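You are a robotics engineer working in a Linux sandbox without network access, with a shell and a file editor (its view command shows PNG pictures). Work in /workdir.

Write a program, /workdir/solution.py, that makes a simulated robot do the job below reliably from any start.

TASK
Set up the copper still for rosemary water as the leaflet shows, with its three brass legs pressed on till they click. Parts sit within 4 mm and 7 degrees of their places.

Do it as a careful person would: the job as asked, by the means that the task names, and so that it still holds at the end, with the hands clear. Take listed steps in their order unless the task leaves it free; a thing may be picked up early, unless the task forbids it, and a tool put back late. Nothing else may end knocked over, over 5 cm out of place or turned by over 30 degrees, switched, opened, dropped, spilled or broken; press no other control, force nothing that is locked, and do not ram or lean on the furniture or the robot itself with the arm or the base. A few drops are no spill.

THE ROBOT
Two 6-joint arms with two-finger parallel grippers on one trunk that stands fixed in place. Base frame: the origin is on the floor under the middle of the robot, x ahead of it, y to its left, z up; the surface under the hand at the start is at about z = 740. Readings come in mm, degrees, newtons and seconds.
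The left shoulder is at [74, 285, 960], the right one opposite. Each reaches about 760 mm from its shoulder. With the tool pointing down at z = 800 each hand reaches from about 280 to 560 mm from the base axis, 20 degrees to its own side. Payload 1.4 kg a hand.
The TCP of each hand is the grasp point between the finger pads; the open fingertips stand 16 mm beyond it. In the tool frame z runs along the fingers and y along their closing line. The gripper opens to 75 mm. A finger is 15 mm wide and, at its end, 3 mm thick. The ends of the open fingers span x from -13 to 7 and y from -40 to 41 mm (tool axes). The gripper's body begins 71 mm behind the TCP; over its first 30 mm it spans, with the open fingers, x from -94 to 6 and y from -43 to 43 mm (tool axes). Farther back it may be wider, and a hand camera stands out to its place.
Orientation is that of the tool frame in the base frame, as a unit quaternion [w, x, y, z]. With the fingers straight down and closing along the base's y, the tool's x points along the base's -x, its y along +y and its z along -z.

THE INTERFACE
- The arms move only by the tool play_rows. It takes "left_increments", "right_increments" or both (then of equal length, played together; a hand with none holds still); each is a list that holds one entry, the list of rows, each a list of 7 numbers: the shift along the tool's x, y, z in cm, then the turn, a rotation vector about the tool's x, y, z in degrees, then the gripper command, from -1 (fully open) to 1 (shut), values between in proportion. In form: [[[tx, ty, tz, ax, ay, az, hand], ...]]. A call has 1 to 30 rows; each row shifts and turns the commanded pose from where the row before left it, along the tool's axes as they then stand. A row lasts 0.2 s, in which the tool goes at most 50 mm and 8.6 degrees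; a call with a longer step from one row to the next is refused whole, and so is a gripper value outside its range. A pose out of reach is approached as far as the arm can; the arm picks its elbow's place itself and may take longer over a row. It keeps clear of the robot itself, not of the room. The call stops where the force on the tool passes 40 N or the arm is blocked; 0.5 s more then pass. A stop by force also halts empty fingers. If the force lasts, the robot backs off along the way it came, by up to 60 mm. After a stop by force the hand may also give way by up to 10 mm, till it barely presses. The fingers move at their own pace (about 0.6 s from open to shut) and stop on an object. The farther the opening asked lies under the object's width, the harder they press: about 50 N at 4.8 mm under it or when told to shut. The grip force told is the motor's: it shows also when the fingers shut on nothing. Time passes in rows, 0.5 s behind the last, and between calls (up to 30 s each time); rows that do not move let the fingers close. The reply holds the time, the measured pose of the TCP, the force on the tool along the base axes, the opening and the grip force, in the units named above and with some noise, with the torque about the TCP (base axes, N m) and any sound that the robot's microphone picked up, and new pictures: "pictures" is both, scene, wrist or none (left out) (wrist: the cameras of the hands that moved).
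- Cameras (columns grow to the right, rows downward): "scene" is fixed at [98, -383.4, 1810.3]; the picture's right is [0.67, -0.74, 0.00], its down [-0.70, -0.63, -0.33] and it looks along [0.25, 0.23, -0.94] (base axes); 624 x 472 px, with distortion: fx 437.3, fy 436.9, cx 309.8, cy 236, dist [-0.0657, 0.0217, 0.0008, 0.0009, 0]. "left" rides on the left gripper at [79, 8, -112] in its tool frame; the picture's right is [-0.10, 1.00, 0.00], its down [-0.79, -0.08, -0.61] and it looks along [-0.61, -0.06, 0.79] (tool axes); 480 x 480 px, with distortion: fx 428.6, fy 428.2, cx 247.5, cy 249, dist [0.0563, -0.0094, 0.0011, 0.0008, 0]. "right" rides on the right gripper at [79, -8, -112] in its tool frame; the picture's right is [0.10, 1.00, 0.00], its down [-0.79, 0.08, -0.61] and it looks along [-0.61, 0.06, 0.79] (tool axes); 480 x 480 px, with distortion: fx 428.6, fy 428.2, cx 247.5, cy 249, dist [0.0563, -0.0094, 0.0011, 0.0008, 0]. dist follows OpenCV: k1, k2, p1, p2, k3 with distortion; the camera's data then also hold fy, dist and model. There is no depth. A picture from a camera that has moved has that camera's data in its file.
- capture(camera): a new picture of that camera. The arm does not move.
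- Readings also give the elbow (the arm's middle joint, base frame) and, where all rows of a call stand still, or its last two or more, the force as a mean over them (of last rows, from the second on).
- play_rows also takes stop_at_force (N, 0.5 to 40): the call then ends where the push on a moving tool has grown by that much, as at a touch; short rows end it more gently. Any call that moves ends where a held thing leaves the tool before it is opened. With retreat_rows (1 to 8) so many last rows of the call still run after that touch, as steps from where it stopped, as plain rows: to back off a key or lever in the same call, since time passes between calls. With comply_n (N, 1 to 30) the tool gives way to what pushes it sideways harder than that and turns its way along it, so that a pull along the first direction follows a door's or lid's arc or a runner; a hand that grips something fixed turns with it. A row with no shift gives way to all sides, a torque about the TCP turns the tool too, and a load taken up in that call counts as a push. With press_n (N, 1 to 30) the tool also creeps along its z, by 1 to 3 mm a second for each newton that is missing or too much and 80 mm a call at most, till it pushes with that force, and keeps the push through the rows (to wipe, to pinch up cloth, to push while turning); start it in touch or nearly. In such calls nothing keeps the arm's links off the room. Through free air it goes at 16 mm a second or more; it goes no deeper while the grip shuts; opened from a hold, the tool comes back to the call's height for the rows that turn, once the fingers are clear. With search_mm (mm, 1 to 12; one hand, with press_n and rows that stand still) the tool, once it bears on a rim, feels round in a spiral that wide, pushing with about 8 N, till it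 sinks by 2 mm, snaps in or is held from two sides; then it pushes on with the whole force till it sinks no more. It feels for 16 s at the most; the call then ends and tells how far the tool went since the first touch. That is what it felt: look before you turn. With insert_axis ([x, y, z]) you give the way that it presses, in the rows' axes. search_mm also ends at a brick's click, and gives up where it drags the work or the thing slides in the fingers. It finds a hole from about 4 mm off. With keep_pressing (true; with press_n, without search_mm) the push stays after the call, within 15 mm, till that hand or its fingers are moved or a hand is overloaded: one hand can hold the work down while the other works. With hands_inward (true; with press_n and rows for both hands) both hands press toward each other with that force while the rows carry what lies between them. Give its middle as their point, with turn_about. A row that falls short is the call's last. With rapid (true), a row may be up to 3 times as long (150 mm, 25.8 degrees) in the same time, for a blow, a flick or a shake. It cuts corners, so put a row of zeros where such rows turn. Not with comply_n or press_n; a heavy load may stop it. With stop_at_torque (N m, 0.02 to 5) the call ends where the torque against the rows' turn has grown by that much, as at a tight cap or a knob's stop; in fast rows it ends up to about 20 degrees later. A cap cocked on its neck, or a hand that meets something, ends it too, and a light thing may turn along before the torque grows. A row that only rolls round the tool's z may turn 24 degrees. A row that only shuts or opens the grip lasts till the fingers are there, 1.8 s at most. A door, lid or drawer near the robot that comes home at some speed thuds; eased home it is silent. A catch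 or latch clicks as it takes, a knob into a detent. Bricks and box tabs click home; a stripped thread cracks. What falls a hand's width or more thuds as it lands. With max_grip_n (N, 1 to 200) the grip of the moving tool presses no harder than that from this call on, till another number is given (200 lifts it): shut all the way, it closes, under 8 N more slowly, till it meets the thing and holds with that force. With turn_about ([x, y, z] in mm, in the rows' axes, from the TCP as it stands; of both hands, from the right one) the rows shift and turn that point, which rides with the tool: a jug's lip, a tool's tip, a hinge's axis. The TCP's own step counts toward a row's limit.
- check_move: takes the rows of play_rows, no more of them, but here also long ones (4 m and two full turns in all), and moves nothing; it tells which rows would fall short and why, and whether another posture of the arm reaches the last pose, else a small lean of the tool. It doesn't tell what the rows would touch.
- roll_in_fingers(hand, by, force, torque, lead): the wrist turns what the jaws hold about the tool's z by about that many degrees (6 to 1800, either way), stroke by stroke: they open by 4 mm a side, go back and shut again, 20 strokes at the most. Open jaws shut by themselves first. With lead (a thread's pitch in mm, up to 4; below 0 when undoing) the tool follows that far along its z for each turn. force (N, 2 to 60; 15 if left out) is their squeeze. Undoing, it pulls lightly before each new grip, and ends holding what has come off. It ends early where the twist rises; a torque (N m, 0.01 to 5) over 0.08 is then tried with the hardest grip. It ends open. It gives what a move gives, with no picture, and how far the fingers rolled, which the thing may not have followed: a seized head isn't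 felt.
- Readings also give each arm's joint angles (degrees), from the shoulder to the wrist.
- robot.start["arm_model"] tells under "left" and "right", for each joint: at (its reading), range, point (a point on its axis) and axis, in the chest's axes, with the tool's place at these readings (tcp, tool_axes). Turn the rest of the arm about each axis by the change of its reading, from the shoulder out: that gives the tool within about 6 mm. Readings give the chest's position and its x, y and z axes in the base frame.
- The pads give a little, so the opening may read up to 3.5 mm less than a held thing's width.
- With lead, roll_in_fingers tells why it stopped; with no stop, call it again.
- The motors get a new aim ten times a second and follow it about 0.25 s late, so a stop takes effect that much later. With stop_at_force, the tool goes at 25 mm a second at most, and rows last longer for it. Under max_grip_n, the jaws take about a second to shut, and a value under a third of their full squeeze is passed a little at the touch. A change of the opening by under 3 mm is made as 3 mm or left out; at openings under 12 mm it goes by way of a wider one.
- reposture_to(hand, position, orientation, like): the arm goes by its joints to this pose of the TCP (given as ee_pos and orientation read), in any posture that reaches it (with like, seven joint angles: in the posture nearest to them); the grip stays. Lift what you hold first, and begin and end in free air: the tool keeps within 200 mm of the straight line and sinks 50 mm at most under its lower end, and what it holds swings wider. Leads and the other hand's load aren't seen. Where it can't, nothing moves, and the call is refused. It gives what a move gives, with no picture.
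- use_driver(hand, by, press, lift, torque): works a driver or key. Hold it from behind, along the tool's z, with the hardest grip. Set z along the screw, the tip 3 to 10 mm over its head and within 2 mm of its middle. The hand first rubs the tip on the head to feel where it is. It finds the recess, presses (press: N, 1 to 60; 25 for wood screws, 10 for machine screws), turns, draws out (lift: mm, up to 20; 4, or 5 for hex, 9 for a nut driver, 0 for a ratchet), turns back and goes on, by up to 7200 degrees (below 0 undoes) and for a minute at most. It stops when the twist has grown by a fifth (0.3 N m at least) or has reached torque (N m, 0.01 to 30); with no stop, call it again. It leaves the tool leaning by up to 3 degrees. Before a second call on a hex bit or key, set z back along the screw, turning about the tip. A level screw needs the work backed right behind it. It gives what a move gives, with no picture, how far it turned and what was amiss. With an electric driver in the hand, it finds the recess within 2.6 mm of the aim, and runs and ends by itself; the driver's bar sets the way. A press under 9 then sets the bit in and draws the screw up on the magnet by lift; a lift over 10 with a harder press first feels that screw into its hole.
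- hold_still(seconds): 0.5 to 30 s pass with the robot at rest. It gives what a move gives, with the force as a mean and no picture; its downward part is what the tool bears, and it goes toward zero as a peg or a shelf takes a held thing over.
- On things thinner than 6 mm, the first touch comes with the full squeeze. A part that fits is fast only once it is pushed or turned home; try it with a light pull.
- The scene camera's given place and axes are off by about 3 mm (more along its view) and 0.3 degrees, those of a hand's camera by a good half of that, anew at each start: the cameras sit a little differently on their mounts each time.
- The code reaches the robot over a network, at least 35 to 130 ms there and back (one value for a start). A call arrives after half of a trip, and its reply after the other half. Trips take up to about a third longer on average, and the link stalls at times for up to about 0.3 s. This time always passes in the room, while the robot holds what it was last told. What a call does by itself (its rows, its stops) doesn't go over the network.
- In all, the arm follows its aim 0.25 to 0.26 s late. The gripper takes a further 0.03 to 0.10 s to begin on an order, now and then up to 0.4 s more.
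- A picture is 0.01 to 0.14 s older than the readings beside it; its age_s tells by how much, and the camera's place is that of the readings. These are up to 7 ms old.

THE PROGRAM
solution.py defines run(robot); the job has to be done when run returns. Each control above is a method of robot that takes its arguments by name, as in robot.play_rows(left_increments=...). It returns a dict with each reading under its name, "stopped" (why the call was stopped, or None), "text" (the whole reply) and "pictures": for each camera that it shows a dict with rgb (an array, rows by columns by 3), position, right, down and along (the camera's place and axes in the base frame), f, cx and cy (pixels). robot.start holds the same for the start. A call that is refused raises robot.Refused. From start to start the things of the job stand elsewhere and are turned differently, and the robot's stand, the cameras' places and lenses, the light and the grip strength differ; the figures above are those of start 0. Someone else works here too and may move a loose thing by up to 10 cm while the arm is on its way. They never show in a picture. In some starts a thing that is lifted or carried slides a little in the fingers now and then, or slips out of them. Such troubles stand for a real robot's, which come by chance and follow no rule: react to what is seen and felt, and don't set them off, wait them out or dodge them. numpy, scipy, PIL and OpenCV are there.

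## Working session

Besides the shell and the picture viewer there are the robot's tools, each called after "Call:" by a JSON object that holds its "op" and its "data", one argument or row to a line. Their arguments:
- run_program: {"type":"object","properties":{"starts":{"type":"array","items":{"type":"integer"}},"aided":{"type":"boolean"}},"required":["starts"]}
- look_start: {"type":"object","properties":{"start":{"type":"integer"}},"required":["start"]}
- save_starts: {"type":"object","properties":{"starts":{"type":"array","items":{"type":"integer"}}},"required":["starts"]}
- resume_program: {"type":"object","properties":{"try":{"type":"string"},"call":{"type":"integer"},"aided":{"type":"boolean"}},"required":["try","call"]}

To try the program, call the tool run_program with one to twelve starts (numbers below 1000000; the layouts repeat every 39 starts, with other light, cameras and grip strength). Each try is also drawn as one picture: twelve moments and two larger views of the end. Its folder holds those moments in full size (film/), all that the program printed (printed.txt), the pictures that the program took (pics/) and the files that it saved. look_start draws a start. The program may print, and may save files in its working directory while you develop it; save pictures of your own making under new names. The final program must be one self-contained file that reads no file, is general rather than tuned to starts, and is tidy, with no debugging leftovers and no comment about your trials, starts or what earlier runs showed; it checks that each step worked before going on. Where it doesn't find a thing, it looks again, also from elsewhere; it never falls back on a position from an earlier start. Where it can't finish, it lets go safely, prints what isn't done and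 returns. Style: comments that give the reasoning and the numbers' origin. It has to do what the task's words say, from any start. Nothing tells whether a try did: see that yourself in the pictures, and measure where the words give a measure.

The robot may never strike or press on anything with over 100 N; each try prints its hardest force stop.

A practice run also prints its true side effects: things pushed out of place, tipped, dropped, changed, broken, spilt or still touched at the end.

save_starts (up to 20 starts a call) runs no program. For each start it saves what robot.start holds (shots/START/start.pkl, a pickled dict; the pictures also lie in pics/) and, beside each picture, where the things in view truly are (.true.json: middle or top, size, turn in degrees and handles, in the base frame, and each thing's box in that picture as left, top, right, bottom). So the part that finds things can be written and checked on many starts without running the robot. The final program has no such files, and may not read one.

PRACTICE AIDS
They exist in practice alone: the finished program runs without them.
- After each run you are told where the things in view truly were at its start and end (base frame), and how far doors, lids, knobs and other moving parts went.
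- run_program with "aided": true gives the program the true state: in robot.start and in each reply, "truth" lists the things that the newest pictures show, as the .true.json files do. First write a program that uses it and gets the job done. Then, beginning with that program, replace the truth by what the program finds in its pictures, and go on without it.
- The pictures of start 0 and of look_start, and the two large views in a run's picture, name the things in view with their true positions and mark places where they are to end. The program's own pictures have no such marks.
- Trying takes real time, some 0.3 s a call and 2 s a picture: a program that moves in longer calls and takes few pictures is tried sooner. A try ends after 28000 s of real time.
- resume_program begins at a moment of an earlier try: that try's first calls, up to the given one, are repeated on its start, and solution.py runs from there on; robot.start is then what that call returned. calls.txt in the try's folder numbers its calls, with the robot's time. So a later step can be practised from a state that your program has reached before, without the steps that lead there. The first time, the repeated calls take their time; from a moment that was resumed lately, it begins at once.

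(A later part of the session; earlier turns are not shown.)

```bash
cd /workdir; cat src/a_kin.py src/b_shape.py src/c_parts.py
```

```text
import functools
import itertools

import cv2
import numpy as np
from scipy.linalg import block_diag
from scipy.sparse.csgraph import dijkstra
from scipy.spatial import ConvexHull, cKDTree
from scipy.spatial.transform import Rotation

# ----------------------------------------------------------------------------------------------
# Poses are 4x4 matrices (mm) and angles are degrees. A "step" is a shift and a rotation vector
# in a pose's own axes, as in the robot's rows.
# ----------------------------------------------------------------------------------------------
X, Y, Z = np.eye(3)
RAD = np.pi / 180
DOWN = np.diag([-1.0, 1, -1])       # the tool with its fingers down, closing along the base's y


def norm(v):
    return np.sqrt(np.sum(np.square(v), -1))


def unit(v):
    return v / np.maximum(norm(v), 1e-9)[..., None]


def angle(a, b):
    return np.degrees(np.arccos(np.clip(np.sum(unit(a) * unit(b), -1), -1, 1)))


def skew(v):
    return np.array([[0, -v[2], v[1]], [v[2], 0, -v[0]], [-v[1], v[0], 0]])


def rot(vector):
    return Rotation.from_rotvec(vector, degrees=True).as_matrix()


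def about(axis, degrees):
    a, K = np.asarray(degrees, float)[..., None, None] * RAD, skew(axis)
    return np.eye(3) + np.sin(a) * K + (1 - np.cos(a)) * (K @ K)


def swing(a, b):
    """The shortest turn that takes direction a to direction b."""
    axis = np.cross(a, b)
    if norm(axis) < 1e-9:
        axis = np.cross(a, X if abs(unit(a)[0]) < 0.9 else Y)
    return rot(unit(axis) * angle(a, b))


def pose(R=np.eye(3), p=(0, 0, 0)):
    R, p = np.asarray(R, float), np.asarray(p, float)
    T = np.zeros(np.broadcast_shapes(R.shape[:-2], p.shape[:-1]) + (4, 4))
    T[..., :3, :3], T[..., :3, 3], T[..., 3, 3] = R, p, 1
    return T


def inv(T):
    R = np.swapaxes(T[..., :3, :3], -1, -2)
    return pose(R, -(R @ T[..., :3, 3:])[..., 0])


def apply(T, points):
    return np.asarray(points, float) @ np.swapaxes(T[..., :3, :3], -1, -2) + (
        T[:3, 3] if T.ndim == 2 else T[..., None, :3, 3])


def shifted(T, by):
    return pose(T[..., :3, :3], T[..., :3, 3] + by)


def stepped(T, step):
    return T @ pose(rot(step[..., 3:]), step[..., :3])


def gap(A, B):
    """The step that takes A to B."""
    T = inv(A) @ B
    return np.concatenate([T[..., :3, 3], Rotation.from_matrix(T[..., :3, :3]).as_rotvec(degrees=True)], -1)


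def adjoint(T):
    """Turns a small step of T into the same motion as a step of the frame that T is given in."""
    R = T[:3, :3]
    return np.block([[R, skew(T[:3, 3]) @ R * RAD], [np.zeros((3, 3)), R]])


def heading(v):
    return np.degrees(np.arctan2(v[..., 1], v[..., 0]))


def direction(azimuth, elevation=0.0):
    a, e = np.broadcast_arrays(np.multiply(azimuth, RAD), np.multiply(elevation, RAD))
    return np.stack([np.cos(a) * np.cos(e), np.sin(a) * np.cos(e), np.sin(e)], -1)


def grid(*axes):
    """All combinations of the values, one flat array for each axis."""
    return [a.ravel() for a in np.meshgrid(*axes, indexing="ij")]


# ----------------------------------------------------------------------------------------------
# The arm, from its shoulder. These figures are robot.start["arm_model"] turned to the readings
# HOME. The two arms are alike but for the sense of joints 1, 5 and 6; the code counts as the
# right arm does, and leaves out the idle third entry of the readings.
# ----------------------------------------------------------------------------------------------
HOME = np.array([0.0, 0, 90, 90, 90, 0])
POINTS = np.array([[0.0, 0, 0], [20, 0, 0], [20, 0, 264], [265, 0, 324], [265, 0, 250], [265, 0, 250]])
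AXES = np.array([Z, Y, Y, Y, -X, -Z])
TCP_HOME = pose(DOWN, [221, 0, 83.7])
SHOULDER = {"left": pose(p=[60, 300, 960]), "right": pose(p=[60, -300, 960])}
LOW = np.array([-140.0, -88, 2, -88, 2, -118])
HIGH = np.array([140.0, 118, 175, 88, 178, 118])


def forward(q):
    """The tool's pose at joint angles q, and each joint's point and axis."""
    T, points, axes = pose(p=np.zeros(q.shape[:-1] + (3,))), [], []
    for j in range(6):
        points.append(T[..., :3, :3] @ POINTS[j] + T[..., :3, 3])
        axes.append(T[..., :3, :3] @ AXES[j])
        R = about(AXES[j], q[..., j] - HOME[j])
        T = T @ pose(R, POINTS[j] - R @ POINTS[j])
    return T @ TCP_HOME, np.stack(points, -2), np.stack(axes, -2)


def twists(q):
    """Column j is the step of the shoulder's frame that moves the tool as a degree of joint j does."""
    _, points, axes = forward(q)
    return np.c_[np.cross(points, axes) * RAD, axes].T


def inverse(T):
    """Joint angles (elbow up) for tool poses T; nan where out of reach.

    Joints 2 to 4 are parallel and the axes of 5 and 6 meet, so that point lies in the upright
    plane through the shoulder, which gives joint 1; the rest is a triangle in that plane."""
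    R = T[..., :3, :3]
    wrist = T[..., :3, 3] + R @ (DOWN @ (POINTS[5] - TCP_HOME[:3, 3]))
    q1 = np.arctan2(wrist[..., 1], wrist[..., 0])
    out = direction(q1 / RAD)
    lateral = np.einsum("...i,...ij->...j", np.cross(Z, out), R)
    q5 = np.arccos(np.clip(lateral[..., 2], -1, 1))
    q6 = np.arctan2(lateral[..., 0], lateral[..., 1])
    pitch = np.arctan2(-np.sum(R[..., 2] * out, -1), -R[..., 2, 2])
    drop, upper, fore = POINTS[3, 2] - POINTS[4, 2], POINTS[2, 2], POINTS[3] - POINTS[2]
    r = np.sum(wrist * out, -1) + drop * np.sin(pitch) - POINTS[1, 0]
    z = wrist[..., 2] + drop * np.cos(pitch)
    cosine = (r * r + z * z - upper ** 2 - fore @ fore) / (2 * upper * norm(fore))
    bend = np.arccos(np.where(abs(cosine) <= 1, cosine, np.nan))
    q2 = np.arctan2(r, z) - np.arctan2(norm(fore) * np.sin(bend), upper + norm(fore) * np.cos(bend))
    q3 = bend + np.arctan2(fore[2], fore[0])
    q = np.degrees(np.stack([q1, q2, q3, pitch + np.pi - q2 - q3, q5, q6], -1))
    return (q + 180) % 360 - 180


def gravity_torques(q):
    """N m about each joint, for masses (kg) guessed from the links' sizes; only the trend matters."""
    T, points, axes = forward(q)
    torques = np.zeros(q.shape)
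    for mass, at, last in ((1.5, points[..., 1:3, :].mean(-2), 1), (1.0, points[..., 2:4, :].mean(-2), 2),
                           (0.5, points[..., 3, :], 2), (0.4, points[..., 4, :], 3),
                           (0.9, points[..., 4, :] + 70 * T[..., :3, 2], 5)):
        moment = np.cross(at[..., None, :] - points, -Z) * mass * 9.81e-3
        torques += np.sum(moment * axes, -1) * (np.arange(6) <= last)
    return torques


# ----------------------------------------------------------------------------------------------
# Shapes: turned pieces and convex blocks. They give the edges seen from a point (to be matched
# with a picture), what a ray hits (to tell what is hidden) and distances (to keep clear).
# ----------------------------------------------------------------------------------------------
MAT, TABLE, WOOD, COPPER, BRASS, RED, BLUE, STEEL, BLACK, WHITE, HERB, OTHER = range(12)


class Lathe:
    """A profile of (radius, height[, material]) corners turned about the z axis of `at`.

    It runs outward along the foot, up the outside and inward over the top. A material holds
    from its corner on. A plain piece shows no edge but its silhouette."""

    def __init__(self, *corners, at=np.eye(4), plain=False):
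        self.at, self.plain = at, plain
        self.rz = np.array([c[:2] for c in corners], float)
        materials = [corners[0][2]]
        for corner in corners[1:-1]:
            materials.append(corner[2] if len(corner) > 2 else materials[-1])
        self.material = np.array(materials)


def rod(start, end, radius, material):
    along = np.subtract(end, start)
    return Lathe((0, 0, material), (radius, 0), (radius, norm(along)), (0, norm(along)),
                 at=pose(swing(Z, along), start), plain=True)


class Hull:
    def __init__(self, corners, material):
        self.corners, self.material = np.array(corners, float), material
        self.planes = np.unique(ConvexHull(self.corners).equations.round(6), axis=0)


class Box(Hull):
    """With a `rounding` (the radius of its edges) a box shows its silhouette as edges."""

    def __init__(self, low, high, material=OTHER, rounding=0.0):
        self.low, self.high, self.rounding = np.array(low, float), np.array(high, float), rounding
        super().__init__(list(itertools.product(*zip(self.low + rounding / 4, self.high - rounding / 4))), material)


class Shape:
    SPACING = 1.5       # mm between edge samples: about 4 px at the fingers

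    def __init__(self, *pieces):
        self.hulls = [p for p in pieces if isinstance(p, Hull)]
        self.lathes = [p for p in pieces if isinstance(p, Lathe)]
        strips = [(p.at[:3, 3], p.at[:3, 2], p.rz[i], p.rz[i + 1], p.material[i])
                  for p in self.lathes for i in range(len(p.material))]
        self.origin, self.axis, self.start, self.end, self.material = map(np.array, zip(*strips))
        self.length = norm(self.end - self.start)
        self.normal = unit(self.end - self.start)[:, ::-1] * [1, -1]
        rows = [row for piece in self.lathes for row in self._circles(piece)]
        rows += [row for box in self.hulls if getattr(box, "rounding", 0) for row in self._box_edges(box)]
        self.points, self.tangents, self.face_a, self.face_b, self.sharp, self.rounding = map(
            np.concatenate, zip(*rows))
        counts = (self.length / self.SPACING).round().astype(int) * (self.normal[:, 0] > 0.05)
        self.limb_strip = np.repeat(np.arange(len(counts)), counts)
        self.limb_share = np.concatenate([(np.arange(n) + 0.5) / max(n, 1) for n in counts])
        corners = np.concatenate([self.points] + [hull.corners for hull in self.hulls])
        self.low, self.high = corners.min(0), corners.max(0)
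        self.centre = (self.low + self.high) / 2
        self.radius = norm(corners - self.centre).max() + 1

    def skin(self):
        """A few points spread evenly over the surface, each the farthest from those before it."""
        points = self.edges(self.centre + [1e4, 0, 0])[0]
        chosen, far = [], norm(points - self.centre)
        for _ in range(48):
            chosen.append(points[far.argmax()])
            far = np.minimum(far, norm(points - chosen[-1]))
        return np.array(chosen)

    def _circles(self, piece):
        """Points on the circle of each corner, with the faces that meet there."""
        normals = unit(np.diff(piece.rz, axis=0))[:, ::-1] * [1, -1]
        closed = np.allclose(piece.rz[0], piece.rz[-1])
        for i, (r, z) in enumerate(piece.rz[:-1] if closed else piece.rz):
            if r < 0.5:
                continue
            a, b = (i - 1, i) if closed else (max(i - 1, 0), min(i, len(normals) - 1))
            sharp = not piece.plain and (
                a == b or normals[a] @ normals[b] < 0.85 or piece.material[a] != piece.material[b])
            turn = np.linspace(0, 360, max(16, int(2 * np.pi * r / self.SPACING)), endpoint=False)
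            out, up = direction(turn) @ piece.at[:3, :3].T, piece.at[:3, 2]
            yield (piece.at[:3, 3] + r * out + z * up, np.cross(up, out), normals[a, 0] * out + normals[a, 1] * up,
                   normals[b, 0] * out + normals[b, 1] * up, np.full(len(out), sharp), np.zeros(len(out)))

    def _box_edges(self, box):
        ends = np.array([box.low + box.rounding, box.high - box.rounding])
        for (k, i, j), a, b in itertools.product(((0, 1, 2), (1, 2, 0), (2, 0, 1)), (0, 1), (0, 1)):
            count = int((box.high - box.low)[k] / 3 / self.SPACING + 0.25)
            points, ones = np.zeros((count, 3)), np.ones((count, 1))
            points[:, k] = np.linspace(*ends[:, k], count + 2)[1:-1]
            points[:, i], points[:, j] = ends[a, i], ends[b, j]
            yield (points, ones * np.eye(3)[k], ones * (2 * a - 1) * np.eye(3)[i], ones * (2 * b - 1) * np.eye(3)[j],
                   np.full(count, False), np.full(count, box.rounding))

    def edges(self, eye):
        """Points, tangents and whether each is an edge as seen from `eye` (nothing hidden yet)."""
        sight = eye - self.points
        front_a, front_b = np.sum(self.face_a * sight, 1) > 0, np.sum(self.face_b * sight, 1) > 0
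        rim = unit(np.cross(self.tangents, sight))
        rim *= (self.rounding * np.sign(np.sum(rim * (self.face_a + self.face_b), 1)))[:, None]
        points, tangents = [self.points + rim], [self.tangents]
        active = [(front_a != front_b) | self.sharp & front_a]
        # A cone's silhouette is the pair of its lines along which the normal is square to the sight.
        i = self.limb_strip
        axis, (nr, nz), run = self.axis[i], self.normal[i].T, (self.end - self.start)[i]
        r, z = (self.start[i] + self.limb_share[:, None] * run).T
        height = np.sum((eye - self.origin[i]) * axis, 1)
        toward = eye - self.origin[i] - height[:, None] * axis
        cosine = (r - nz * (height - z) / nr) / np.maximum(norm(toward), 1e-6)
        sine = np.sqrt(np.clip(1 - cosine ** 2, 0, 1))
        for sign in (-1, 1):
            out = cosine[:, None] * unit(toward) + sign * sine[:, None] * np.cross(axis, unit(toward))
            points.append(self.origin[i] + r[:, None] * out + z[:, None] * axis)
            tangents.append(unit(run[:, :1] * out + run[:, 1:] * axis))
            active.append(sine > 0)
        return np.concatenate(points), np.concatenate(tangents), np.concatenate(active)

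    def hit(self, eye, rays):
        """Distance to, and material of, the first surface along each unit ray from `eye`."""
        distance, material = np.full(len(rays), np.inf), np.full(len(rays), OTHER)
        offset = self.centre - eye
        near = np.flatnonzero(offset @ offset - np.maximum(rays @ offset, 0) ** 2 < self.radius ** 2)
        if not len(near):
            return distance, material
        rays = rays[near]
        with np.errstate(all="ignore"):
            # On a strip nr * r = k - nz * z; squared, this is a quadratic along the ray.
            (nr, nz), e = self.normal.T, eye - self.origin
            ez, dz = np.sum(e * self.axis, 1), rays @ self.axis.T
            dd, ed, ee = 1 - dz * dz, rays @ e.T - ez * dz, np.sum(e * e, 1) - ez * ez
            k = np.sum(self.normal * self.start, 1) - nz * ez
            a, b, c = nr * nr * dd - (nz * dz) ** 2, nr * nr * ed + k * nz * dz, nr * nr * ee - k * k
            t = (-b - np.sign(nr) * np.sqrt(np.where(nr == 0, 0, b * b - a * c))) / a
            r, z = np.sqrt(ee + t * (2 * ed + t * dd)) - self.start[:, 0], ez + t * dz - self.start[:, 1]
            along = z * nr - r * nz
            t = np.where((t > 0) & (along >= 0) & (along <= self.length) & (abs(r * nr + z * nz) < 0.02), t, np.inf)
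            best, kind = t.min(1), self.material[t.argmin(1)]
            for hull in self.hulls:
                slope = hull.planes[:, :3] @ rays.T
                t = -(hull.planes @ np.r_[eye, 1])[:, None] / slope
                enter, leave = np.where(slope < 0, t, -np.inf).max(0), np.where(slope >= 0, t, np.inf).min(0)
                first = (enter < leave) & (enter > 0) & (enter < best)
                best, kind = np.where(first, enter, best), np.where(first, hull.material, kind)
        distance[near], material[near] = best, kind
        return distance, material

    def distance(self, points, reach):
        """How far each point lies outside (negative: inside); `reach` stands for anything farther."""
        result = np.full(len(points), float(reach))
        near = np.flatnonzero(np.all((points > self.low - reach) & (points < self.high + reach), 1))
        if not len(near):
            return result
        p = points[near]
        z = p @ self.axis.T - np.sum(self.origin * self.axis, 1)
        square = np.sum(p * p, 1)[:, None] - 2 * p @ self.origin.T + np.sum(self.origin ** 2, 1)
        r, z = np.sqrt(np.maximum(square - z * z, 0)) - self.start[:, 0], z - self.start[:, 1]
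        (nr, nz), rows = self.normal.T, np.arange(len(p))
        along, out = z * nr - r * nz, r * nr + z * nz
        beyond = along - np.clip(along, 0, self.length)
        nearest = (out * out + 1.01 * beyond * beyond).argmin(1)
        out, beyond = out[rows, nearest], beyond[rows, nearest]
        best = np.hypot(out, beyond) * np.where(out < -abs(beyond), -1, 1)
        for hull in self.hulls:
            best = np.minimum(best, (hull.planes[:, :3] @ p.T + hull.planes[:, 3:]).max(0))
        result[near] = np.minimum(best, reach)
        return result


def trace(scene, rays):
    """Distance, material and index of the first of the (shape, pose) along each ray from the origin."""
    distance, material, index = np.full(len(rays), np.inf), np.full(len(rays), OTHER), np.full(len(rays), -1)
    for k, (shape, T) in enumerate(scene):
        d, m = shape.hit(-T[:3, 3] @ T[:3, :3], rays @ T[:3, :3])
        first = d < distance
        distance[first], material[first], index[first] = d[first], m[first], k
    return distance, material, index


def distance_to(scene, points, reach):
    flat, best = points.reshape(-1, 3), np.full(points.size // 3, float(reach))
    low, high = flat.min(0), flat.max(0)
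    for shape, T in scene:
        centre = apply(T, shape.centre)
        if norm(centre - np.clip(centre, low, high)) < shape.radius + reach:
            best = np.minimum(best, shape.distance((flat - T[:3, 3]) @ T[:3, :3], reach))
    return best.reshape(points.shape[:-1])


# The hand in the tool's frame, after the task's figures and triangulation in the cameras' pictures.
# Sections of a finger: z, x of its back edge, x of its front edge, thickness.
FINGER = np.array([[15, -5, 5.5, 2.6], [10, -12, 6, 3.3], [-7, -26, 6.5, 6.2], [-20, -37, 7, 10.6],
                   [-45, -60, 7, 21], [-62, -94, 7, 26]])


@functools.lru_cache(maxsize=None)
def hand_shape(opening):
    """Fingers and the plate that they run on come first: they are what the hand's camera sees."""
    half = opening / 2
    fingers = [Hull([(x, sign * (half + y), z) for z, back, front, thick in FINGER[i:i + 2]
                     for x in (back, front) for y in (0, thick)], BLACK)
               for sign in (-1, 1) for i in range(len(FINGER) - 1)]
    wide = max(45, half + 26)
    return Shape(*fingers, Box((-94, -wide, -88), (7, wide, -61), BLACK), Box((-98, -15, -115), (-70, 15, -88), BLACK),
                 Box((64, -22, -134), (102, 22, -98), BLACK), rod((-44, 0, -200), (-44, 0, -88), 30, BLACK),
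                 rod((-20, 0, -118), (70, 0, -118), 9, BLACK))


@functools.lru_cache(maxsize=None)
def hand_balls(opening):
    """Rows of x, y, z, radius that fill the hand, the finer the nearer the fingertips."""
    balls = []
    for z in (13.7, 10, 5, -1, -8, -17, -28, -41, -54):
        back, front, thick = (np.interp(-z, -FINGER[:, 0], FINGER[:, k]) for k in (1, 2, 3))
        for x in np.linspace(back + thick / 2, front - thick / 2, 3 if z > 10 else 4):
            balls += [(x, sign * (opening + thick) / 2, z, thick / 2) for sign in (-1, 1)]
    wide = max(45, opening / 2 + 26) - 13
    balls += [(x, y, -74, 15) for x in np.linspace(-81, -6, 4) for y in np.linspace(-wide, wide, 5)]
    balls += [(-44, 0, z, 33) for z in (-110, -140, -170)] + [(-84, 0, -102, 18)]
    balls += [(x, 0, -118, 12) for x in (0, 20, 40, 60)] + [(83, y, -116, 21) for y in (-7, 7)]
    return np.array(balls)


def link_balls(points, axes):
    """Balls along upper arm, forearm and wrist, and on the motor of joint 5, which sticks out."""
    centres = [points[..., j, :] * (1 - t) + points[..., j + 1, :] * t
               for j, shares in ((1, (0.5, 0.75, 1)), (2, (0.2, 0.4, 0.6, 0.8, 1)), (3, (0.5,))) for t in shares]
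    centres.append(points[..., 4, :] - 58 * axes[..., 4, :])
    return np.stack(centres, -2), np.array([45, 45, 55, 55, 50, 45, 42, 42, 38, 40])


# ----------------------------------------------------------------------------------------------
# The kit. Each part's frame has its origin under its middle and z up as it sits in the still.
# Overall sizes are the kit's; the profiles were fitted to close pictures of the parts.
# ----------------------------------------------------------------------------------------------
class Kind:
    """grips: zones for the pads, best first: lowest and highest z, width, distance from the axis.
    folds: in how many turns about z it looks alike (0: round). lies: its axis' tilts when lying."""

    def __init__(self, name, pieces, grips=(), folds=0, lies=(), squeeze=30):
        self.name, self.shape, self.grips = name, Shape(*pieces), grips
        self.folds, self.lies, self.squeeze = folds, lies, squeeze


def on(x, y=0.0, z=0.0):
    return pose(p=(x, y, z))


TABLE_TOP, BOARD_TOP = 740, 748
BIG_RING, SMALL_RING = on(-68, 0, 20), on(66, 0, 20)
PINS = [pose(p=46 * direction(a)) for a in (0, 120, 240)]
ARCH = np.array([(-67, 0, 20), (-67, 0, 34), (-65.3, 0, 40.5), (-60.5, 0, 45.3), (-54, 0, 47)])
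ARCH = np.r_[ARCH, ARCH[::-1] * [-1, 1, 1]]

PLINTH = Kind("plinth", [
    Box((-135, -64.8, 0), (135, 64.8, 19.8), WOOD, 2.8),
    Lathe((45.5, 0, WOOD), (45.5, 7, STEEL), (42.4, 7), (41.1, 4, WOOD), (41.1, 0), at=BIG_RING),
    Lathe((21.5, 0, WOOD), (21.5, 7, STEEL), (18.9, 7), (17.9, 4.8, WOOD), (17.9, 0), at=SMALL_RING),
    *[Lathe((3.5, 0, WOOD), (3.5, 10.4, STEEL), (2.9, 12), (0, 12), at=SMALL_RING @ pin) for pin in PINS]], folds=1)
BOARD = Kind("board", [Box((-160, -400, 0), (160, 400, 8), MAT, 1.5),
                       Lathe((9, 8, MAT), (9, 20), (0, 20), at=on(-105, 67))], folds=1)
BOILER = Kind("boiler", [Lathe(
    (0, 0, COPPER), (39.2, 0), (40.1, 1), (40.1, 7.2), (42, 12), (44.8, 17), (46.4, 22), (46.7, 28), (45.3, 34),
    (42.5, 40), (36.5, 46), (25.1, 54), (25.1, 70), (23, 70), (22.3, 53), (43, 28), (38, 3), (0, 3))],
    [(57, 70, 50, 0)], squeeze=40)
BOTTLE = Kind("bottle", [Lathe(
    (0, 0, BLUE), (15.6, 0), (16.8, 1.2), (16.8, 33.6), (9, 41.2), (9, 54), (6, 54), (6, 42), (0, 42))],
    [(43.5, 54, 18, 0), (15, 33, 34, 0)], lies=(90,))
SEAL = Kind("seal", [Lathe((25.7, 0, RED), (29, 0), (29, 11), (22, 11), (22, 8), (25.7, 8), (25.7, 0))],
            [(5, 11, 8, 25)], squeeze=15)
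CONE = Kind("drip cone", [Lathe(
    (0, 0, WHITE), (4.2, 0), (5.2, 1), (5.2, 11), (7.8, 11), (14.3, 22), (15.9, 27), (15.9, 33), (13.8, 33),
    (11.5, 23), (2.5, 13), (0, 13))], [(23, 33, 32, 0)], lies=(66,), squeeze=20)
COLUMN = Kind("column", [Lathe(
    (17.4, 0, BRASS), (20, 0), (21.2, 1.2), (21.2, 12, COPPER), (25, 12), (25, 24.2), (25.8, 25.4), (25, 26.6),
    (25, 42.3), (25.8, 43.5), (25, 44.7), (25, 62), (22.9, 62), (22.3, 12, BRASS), (17.4, 12), (17.4, 0))],
    [(42, 62, 50, 0), (24, 44, 50, 0)], lies=(90,))
BASKET = Kind("herb basket", [Lathe(
    (0, 0, STEEL), (19.4, 0), (20.6, 1.2), (20.6, 28.4), (18.1, 28.4), (18.1, 22, HERB), (3, 22, STEEL),
    (3, 48.8, BLACK), (6, 48.8), (6, 63), (4.8, 64), (0, 64))], [(52, 64, 12, 0), (8, 28, 41, 0)], lies=(90, 112))
DOME = Kind("dome", [Lathe(
    (0, 44, COPPER), (17.5, 12, BRASS), (17.5, 0), (20, 0), (21.2, 1.2), (21.2, 12, COPPER), (25.2, 12), (27.2, 17),
    (28.8, 23), (28.2, 29), (25.8, 35), (21.3, 40), (11, 45), (8.6, 47.5), (8, 50, BRASS), (8, 62), (6.3, 62),
    (4.6, 60, COPPER), (4.6, 52), (0, 52))], [(51, 62, 16, 0), (16, 34, 58, 0)], lies=(125, 72))
LEG = Kind("leg", [Lathe(
    (0, 13, BRASS), (4.2, 13), (4.2, 1.5), (5.5, 0), (7, 0), (7, 92), (4, 92), (4, 99), (2.2, 101), (0, 101))],
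    [(70, 92, 14, 0)], lies=(90,), squeeze=60)
CRADLE = Kind("cradle", [
    Lathe((8.2, 0, BLACK), (40.4, 0), (40.4, 5), (34.5, 5), (34.5, 17), (31.9, 17), (30.6, 15), (30.6, 5), (8.2, 5),
          (8.2, 0)),
    *[Lathe((4.8, 0, BLACK), (9, 0), (9, 7), (4.8, 7), (4.8, 0), at=pin) for pin in PINS]],
    [(9, 17, 69, 0), (10, 17, 5, 32)], folds=3)
COOLER = Kind("cooler", [Lathe(
    (4.6, 0, COPPER), (28.4, 0), (29.6, 1.2), (29.6, 56), (30.7, 58), (29.7, 60), (26.7, 60), (26.7, 3), (4.6, 3),
    (4.6, 0))], [(40, 60, 60, 0), (22, 42, 60, 0)], lies=(90,))
COIL = Kind("coil", [
    Lathe((0, 0, COPPER), (3.1, 0), (4.1, 1), (4.1, 18, BRASS), (14.1, 18), (14.1, 23.2), (0, 23.2)),
    Lathe((14, 25.5, COPPER), (19.8, 25.5), (21.8, 29.5), (21.8, 64), (19.8, 68), (14, 68), (14, 25.5), plain=True),
    Lathe((4.9, 66, COPPER), (4.9, 79.7, BRASS), (8, 79.7), (8, 93), (6.3, 93), (4.5, 91, COPPER), (4.5, 83), (0, 83))],
    [(80, 93, 16, 0), (38, 60, 44, 0)], lies=(90,))
PIPE = Kind("pipe", [
    *[rod(a, b, 5.3, COPPER) for a, b in zip(ARCH, ARCH[1:])],
    Lathe((7, 49, BRASS), (7, 68), (4.6, 68), (3.2, 66.5, COPPER), (3.2, 57), (0, 57)),
    *[Lathe((0, 0, BRASS), (2.5, 0), (3.8, 1.5), (3.8, 10.8), (7.4, 10.8), (7.4, 19.8), (0, 19.8), at=on(x))
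      for x in (-67, 67)]], [(55, 68, 14, 0)], folds=2, lies=(90,), squeeze=40)
THERMOMETER = Kind("thermometer", [Lathe(
    (0, 0, STEEL), (2.5, 0), (2.5, 14), (4, 14), (4, 20), (15, 20), (15, 30, WHITE), (0, 30))],
    [(20, 30, 30, 0)], lies=(58,), squeeze=20)

# What stands round the board, from the middle of its underside: table, wall, shelves, a cloth, and
# the wedge that the leaning leaflet stays within however it is turned.
TABLE_SHAPE = Shape(Box((-215, -665, -30), (640, 550, 0), TABLE), rod((385, -550, 0), (385, -550, 75), 125, OTHER))
AROUND = Shape(Box((-900, -900, 0), (900, -660, 900)), Box((150, 590, 0), (900, 900, 250)),
               Hull([(x, y, z) for x, z in ((182, 0), (335, 270), (600, 0), (600, 270)) for y in (-290, 240)], OTHER),
               rod((600, 0, 0), (600, 0, 1), 1, OTHER))
# The robot's own platform and mast, in the base frame.
STAND = Shape(Box((-120, -452, 790), (168, 452, 870)), rod((0, 0, 870), (0, 0, 1500), 45, OTHER),
              *[rod((60, y, 870), (60, y, 1000), 50, OTHER) for y in (-300, 300)])
# Until the table has been seen, the hands keep above the tallest part and over the near half.
UNSEEN = Shape(Box((168, -900, 700), (900, 900, 860)), rod((168, 0, 700), (168, 0, 701), 1, OTHER))
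FAR_HALF = Shape(Box((530, -900, 700), (900, 900, 1020)), Box((0, -900, 700), (900, -600, 1500)), rod((530, 0, 700), (530, 0, 701), 1, OTHER))
```

```bash
cd /workdir; cat src/d_pic.py src/e_belief.py
```

```text
# ----------------------------------------------------------------------------------------------
# Pictures
# ----------------------------------------------------------------------------------------------
# Mean and spread of (log brightness, log red/green, log green/blue) of each material, taken
# relative to the grey gripper in the same picture, which removes exposure and colour cast.
COLOURS = np.array([
    [0.95, -0.14, -0.03, 0.40, 0.04, 0.05],     # mat
    [1.35, 0.05, 0.15, 0.35, 0.04, 0.06],       # table
    [0.50, 0.26, 0.22, 0.40, 0.07, 0.09],       # wood
    [0.60, 0.65, 0.70, 0.70, 0.25, 0.30],       # copper
    [0.50, 0.14, 1.20, 0.60, 0.10, 0.40],       # brass
    [0.60, 0.95, 0.00, 0.50, 0.20, 0.12],       # red
    [0.30, -0.50, -0.85, 0.50, 0.20, 0.25],     # blue
    [0.90, 0.00, 0.00, 0.60, 0.06, 0.08],       # steel
    [-0.40, 0.00, 0.00, 0.40, 0.06, 0.07],      # black
    [1.50, -0.03, -0.04, 0.35, 0.04, 0.05],     # white
    [0.30, -0.35, 0.35, 0.60, 0.12, 0.20]])     # herb


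def colour_features(rgb):
    r, g, b = np.moveaxis(np.log(rgb + 4), -1, 0)      # the 4 keeps the grain of dark pixels small
    return np.stack([np.log(rgb.mean(-1) + 4), r - g, g - b], -1)


def colour_bin(colour):
    """Index into the table of likenesses; the bins are finest near grey, where materials crowd."""
    light = np.clip(colour[..., 0] * 6 + 12.5, 0, 31).astype(np.int32)
    hue = np.clip(np.arcsinh(colour[..., 1:] * 10) * 7 + 28.5, 0, 55).astype(np.int32)
    return (light * 56 + hue[..., 0]) * 56 + hue[..., 1]


@functools.lru_cache(maxsize=None)
def likeness_table():
    """For each material and colour bin how well they fit: 1 for the material that fits best."""
    hues = np.sinh((np.arange(56) - 28) / 7) / 10
    colours = np.stack(grid((np.arange(32) - 12) / 6, hues, hues), -1)
    fits = np.array([(1 + np.sum(((colours - row[:3]) / row[3:]) ** 2, -1) / 5) ** -4 / np.sqrt(row[3:].prod())
                     for row in COLOURS])
    return np.sqrt(np.concatenate([fits / fits.max(0), np.ones_like(fits[:1])])).astype(np.float32)


def sample(image, uv):
    flat = np.ascontiguousarray(uv.reshape(len(uv), -1, 2), np.float32)
    out = cv2.remap(image, flat, None, cv2.INTER_LINEAR, borderMode=cv2.BORDER_REPLICATE)
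    return out.reshape(uv.shape[:-1] + image.shape[2:])


class Lens:
    def __init__(self, data):
        self.focal = np.array([data["f"], data.get("fy", data["f"])], float)
        self.middle = np.array([data["cx"], data["cy"]], float) - 0.5
        self.dist = np.array(data.get("dist", np.zeros(5)), float)
        self.size = np.array(np.shape(data["rgb"])[1::-1])

    def project(self, points):
        """Pixels of points in the camera's frame (OpenCV's lens model)."""
        x, y = np.moveaxis(points[..., :2] / np.maximum(points[..., 2:], 1), -1, 0)
        k1, k2, p1, p2, k3 = self.dist
        rr = np.minimum(x * x + y * y, 2)
        gain = 1 + rr * (k1 + rr * (k2 + rr * k3))
        return np.stack([x * gain + 2 * p1 * x * y + p2 * (rr + 2 * x * x),
                         y * gain + 2 * p2 * x * y + p1 * (rr + 2 * y * y)], -1) * self.focal + self.middle

    def rays(self, uv):
        flat = (uv - self.middle) / self.focal
        points = np.concatenate([flat, np.ones_like(flat[..., :1])], -1)
        for _ in range(2):
            points[..., :2] += (uv - self.project(points)) / self.focal
        return unit(points)


class Picture(Lens):
    def __init__(self, data, mount, opening):
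        super().__init__(data)
        hand = np.zeros(self.size[::-1], np.uint8)
        for hull in hand_shape(opening).hulls[:-2]:
            corners = self.project(apply(inv(mount), hull.corners))
            cv2.fillConvexPoly(hand, cv2.convexHull(corners.round().astype(np.int32)), 1)
        outside = cv2.distanceTransform(1 - hand, cv2.DIST_L2, 3)
        self.free = outside > 4 + np.arange(self.size[1])[:, None] ** 2 / 25000     # nearer is less sure
        self.rgb = cv2.GaussianBlur(np.asarray(data["rgb"], np.float32), (0, 0), 0.8)
        self.grey = colour_features(np.median(self.rgb[cv2.erode(hand, np.ones((25, 25))) > 0][::7], 0))
        self.colour = colour_features(cv2.GaussianBlur(self.rgb, (0, 0), 0.6)) - self.grey
        self.bin = colour_bin(self.colour)

    def clear(self, uv):
        inside = np.all((uv > 3) & (uv < self.size - 4), -1)
        u, v = np.moveaxis(np.where(inside[..., None], uv + 0.5, 0).astype(int), -1, 0)
        return inside & self.free[v, u]

    def likeness(self, material, uv):
        """The fit of the colour at uv (n, ..., 2) to each row's material (n)."""
        u, v = np.moveaxis(np.clip(uv + 0.5, 0, self.size - 1).astype(int), -1, 0)
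        return likeness_table()[material.reshape((-1,) + (1,) * (u.ndim - 1)), self.bin[v, u]]


class Outline:
    """The visible edges of a shape at pose T in the camera, with the materials on both sides."""

    def __init__(self, picture, shape, T, others, most=600):
        points, tangents, active = shape.edges(-T[:3, 3] @ T[:3, :3])
        source = np.flatnonzero(active)
        at = apply(T, points[source])
        uv = picture.project(at)
        keep = np.flatnonzero((at[:, 2] > 30) & picture.clear(uv))
        # Samples closer than 3 px along an edge would only repeat each other.
        stride = max(1.0, 3 * norm(apply(T, shape.centre)) / picture.focal[0] / shape.SPACING * (not shape.hulls),
                     len(keep) / most)
        keep = keep[np.arange(0, len(keep) - 0.5, stride).astype(int)]
        source, at, uv = source[keep], at[keep], uv[keep]
        along = picture.project(at + 0.2 * tangents[source] @ T[:3, :3].T) - uv
        normal = unit(along)[:, ::-1] * [1, -1]
        rays = picture.rays(np.concatenate([uv - 1.5 * normal, uv + 1.5 * normal]))
        distance, material, index = (a.reshape(2, -1) for a in trace([(shape, T)] + others, rays))
        pixel = norm(at) / picture.focal[0]
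        # An edge shows if the shape is there on one side, and the sight gets that far on one side.
        seen = np.any(index == 0, 0) & (distance.max(0) > norm(at) - 0.7 - 3 * pixel)
        seen &= ~np.any((index != 0) & (distance < norm(at) - 4), 0) & (norm(along) > 0.05 / pixel)
        seen &= shape.hit(-T[:3, 3] @ T[:3, :3], unit(at) @ T[:3, :3])[0] > norm(at) - 4
        # A faint edge (one material) right beside a plain one (two materials) would snap to that.
        strong = material[0] != material[1]
        if np.any(seen & strong):
            seen &= strong | (cKDTree(uv[seen & strong]).query(uv)[0] > 3.5)
        self.source, self.uv, self.normal = source[seen], uv[seen], normal[seen]
        self.local, self.material, self.own = points[self.source], material[:, seen], index[:, seen] == 0
        self.weight = np.where(strong[seen], 1, 0.35)

    def __len__(self):
        return len(self.uv)

    def response(self, picture, uv, rows=slice(None)):
        """Contrast across the edges if they lay at uv (n, ..., 2), and a merit from 0 to 1.

        The merit grows with the contrast (half at a twentieth of the brightness) and with the fit
        of the colours on both sides; what lies behind the shape is less certain and counts less."""
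        shape = (-1,) + (1,) * (uv.ndim - 2)
        normal = self.normal[rows].reshape(shape + (2,))
        before, after = sample(picture.rgb, uv - 0.8 * normal), sample(picture.rgb, uv + 0.8 * normal)
        contrast = norm(after - before)
        merit = picture.clear(uv) / (1 + ((0.0144 * (before + after).sum(-1) + 2.5) / (contrast + 1e-3)) ** 2)
        for k, sign in enumerate((-1, 1)):
            floor = np.where(self.own[k, rows], 0.12, 0.35).reshape(shape)
            merit = merit * (floor + (1 - floor) * picture.likeness(self.material[k, rows], uv + sign * 2 * normal))
        return contrast, merit

    def candidates(self, picture, reach):
        """Along each normal, the offsets (px) of the peaks of contrast and their merits."""
        s = np.arange(-reach, reach + 0.1, 0.7)
        contrast, merit = self.response(picture, self.uv[:, None] + s[:, None] * self.normal[:, None])
        a, b, c = contrast[:, :-2], contrast[:, 1:-1], contrast[:, 2:]
        offset = s[1:-1] + 0.7 * np.clip(0.5 * (c - a) / np.maximum(2 * b - a - c, 1e-6), -0.5, 0.5)
        merit = ((b > a) & (b >= c)) * merit[:, 1:-1]
        order = np.argsort(-merit, 1)[:, :5]
        return np.take_along_axis(offset, order, 1), np.take_along_axis(merit, order, 1)

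    def jacobian(self, picture, T):
        """Pixels along each normal for a step of the pose."""
        at = apply(T, self.local)
        flat = self.normal * picture.focal / at[:, 2:]
        shift = np.c_[flat, -np.sum(flat * at[:, :2], 1) / at[:, 2]] @ T[:3, :3]
        return np.c_[shift, np.cross(self.local, shift) * RAD]


class Sighting:
    """The pose of a shape whose edges fit a picture best, given a guess and its covariance.

    quality is the share of the edges that were found (0 to 1), information tells how sharply they
    fix the pose, and step leads from the guess to it."""
    FEWEST = 14

    def __init__(self, picture, shape, guess, cov, others):
        self.guess, self.pose, self.step, self.quality = guess, guess, np.zeros(6), 0.0
        self.outline = Outline(picture, shape, guess, others)
        if not self.visible:
            return
        J = self.outline.jacobian(picture, guess)
        doubt = np.sqrt(np.percentile(np.sum(J @ cov * J, 1), 90))
        if doubt > 2.5:
            self._slide(picture, cov)
        # From wide to narrow, each edge is drawn to the peaks near it in proportion to their merits.
        rounds = ((10.5, (5, 3.5, 2.5)), (6.3, (2.5, 1.8, 1.2)), (3.5, (1.1, 0.8, 0.7)))
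        prior = np.linalg.inv(cov)
        for reach, widths in rounds[0 if doubt > 4 else 1:]:
            if self.step.any():
                self.outline = Outline(picture, shape, self.pose, others)
            if not self.visible:
                return
            offset, merit = self.outline.candidates(picture, reach)
            # The 7th unknown: blur and glare make a silhouette look up to half a pixel fat or thin.
            J = np.c_[self.outline.jacobian(picture, self.pose), -np.diff(1.0 * self.outline.own, axis=0).T]
            x, start, P = np.zeros(7), np.r_[self.step, 0], block_diag(prior, 0.3 ** -2)
            for width in np.repeat(widths, 3):
                share = merit * np.exp(-0.5 * ((offset - (J @ x)[:, None]) / width) ** 2)
                share /= share.sum(1, keepdims=True) + 0.1
                weight = self.outline.weight / width ** 2 / 2
                H = J.T @ ((weight * share.sum(1))[:, None] * J)
                x = np.linalg.solve(H + P, J.T @ (weight * np.sum(share * offset, 1)) - P @ start)
            self.step = self.step + x[:6]
            self.pose = stepped(guess, self.step)
        self.found = share.sum(1)
        self.quality = np.average(self.found, weights=self.outline.weight)
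        self.information = H[:6, :6] - np.outer(H[6, :6], H[6, :6]) / (H[6, 6] + P[6, 6])

    @property
    def visible(self):
        return len(self.outline) >= self.FEWEST

    def _slide(self, picture, cov):
        """Shift the whole outline over the part of the picture where it may be."""
        middle = self.outline.local.mean(0)
        nudged = apply(stepped(self.guess, np.eye(6) * 0.01), middle[None])[:, 0]
        G = (picture.project(nudged) - picture.project(apply(self.guess, middle))).T / 0.01
        C = G @ cov @ G.T + np.eye(2)
        spread = np.sqrt(np.diag(C))
        shifts = np.stack(grid(*[np.arange(-3.5 * s, 3.5 * s, max(1.2, np.sqrt(spread.prod()) / 9)) for s in spread]), 1)
        odds = np.sum(shifts @ np.linalg.inv(C) * shifts, 1)
        shifts, odds = shifts[odds < 12], odds[odds < 12]
        rows = slice(None, None, 1 + len(self.outline) // 100)
        merit = self.outline.response(picture, self.outline.uv[rows, None] + shifts, rows)[1]
        best = np.argmax(self.outline.weight[rows] @ merit * (1 - 0.01 * odds))
        self.step = cov @ G.T @ np.linalg.solve(C, shifts[best])
        self.pose = stepped(self.guess, self.step)


# ----------------------------------------------------------------------------------------------
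# What is known: one Kalman filter over the errors of both arms, their cameras and all things.
# The readings are off by degrees, but by a few fixed causes, which sightings of the plinth reveal.
# ----------------------------------------------------------------------------------------------
class Belief:
    def __init__(self):
        self.cov, self.members = np.zeros((0, 0)), []

    def add(self, member, spread):
        self.members.append(member)
        self.cov = block_diag(self.cov, np.diag(np.square(spread)))
        return np.arange(len(self.cov) - len(spread), len(self.cov))

    def relation(self, seen, viewer, offset=np.eye(4)):
        """The matrix from all errors to the step of `seen` against `viewer`, and its covariance."""
        G = adjoint(inv(seen.pose @ offset)) @ (seen.jacobian() - viewer.jacobian())
        return G, G @ self.cov @ G.T + 1e-6 * np.eye(6)

    def learn(self, seen, viewer, found, information):
        """Take in that `seen` is now thought to be at `found` in the viewer's frame."""
        G, S = self.relation(seen, viewer)
        PG = self.cov @ G.T
        for _ in range(3):      # repeated, since a first correction of degrees is not quite linear
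            errors = PG @ np.linalg.solve(S, gap(inv(viewer.pose) @ seen.pose, found))
            for member in self.members:
                member.absorb(errors[member.slots])
        self.cov -= PG @ np.linalg.solve(np.eye(6) + information @ S, information) @ PG.T
        self.cov = (self.cov + self.cov.T) / 2


class Frame:
    """An uncertain pose that rides on a parent frame, or stands in the room (parent None)."""

    def __init__(self, belief, parent, local, spread):
        self.belief, self.parent, self.local = belief, parent, local
        self.slots = belief.add(self, spread)

    @property
    def pose(self):
        return self.local if self.parent is None else self.parent.pose @ self.local

    def jacobian(self):
        """The step of the room's frame that moves this one as each error does."""
        J = np.zeros((6, len(self.belief.cov))) if self.parent is None else self.parent.jacobian()
        J[:, self.slots] += adjoint(self.pose)
        return J

    def absorb(self, step):
        self.local = stepped(self.local, step)

    def doubt(self, spread, at=np.eye(4)):
        """It may have moved by about this step, counted in the frame `at` that rides on it."""
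        A = adjoint(at) * spread
        self.belief.cov[np.ix_(self.slots, self.slots)] += A @ A.T

    def reset(self, parent, local, spread, at=np.eye(4)):
        self.parent, self.local = parent, local
        self.belief.cov[self.slots], self.belief.cov[:, self.slots] = 0, 0
        self.doubt(spread, at)

    def attach(self, parent):
        """From now on ride on `parent`, staying where it is."""
        F = np.eye(len(self.belief.cov))
        F[self.slots] = self.belief.relation(self, parent)[0]
        self.belief.cov = F @ self.belief.cov @ F.T
        self.parent, self.local = parent, inv(parent.pose) @ self.pose
```

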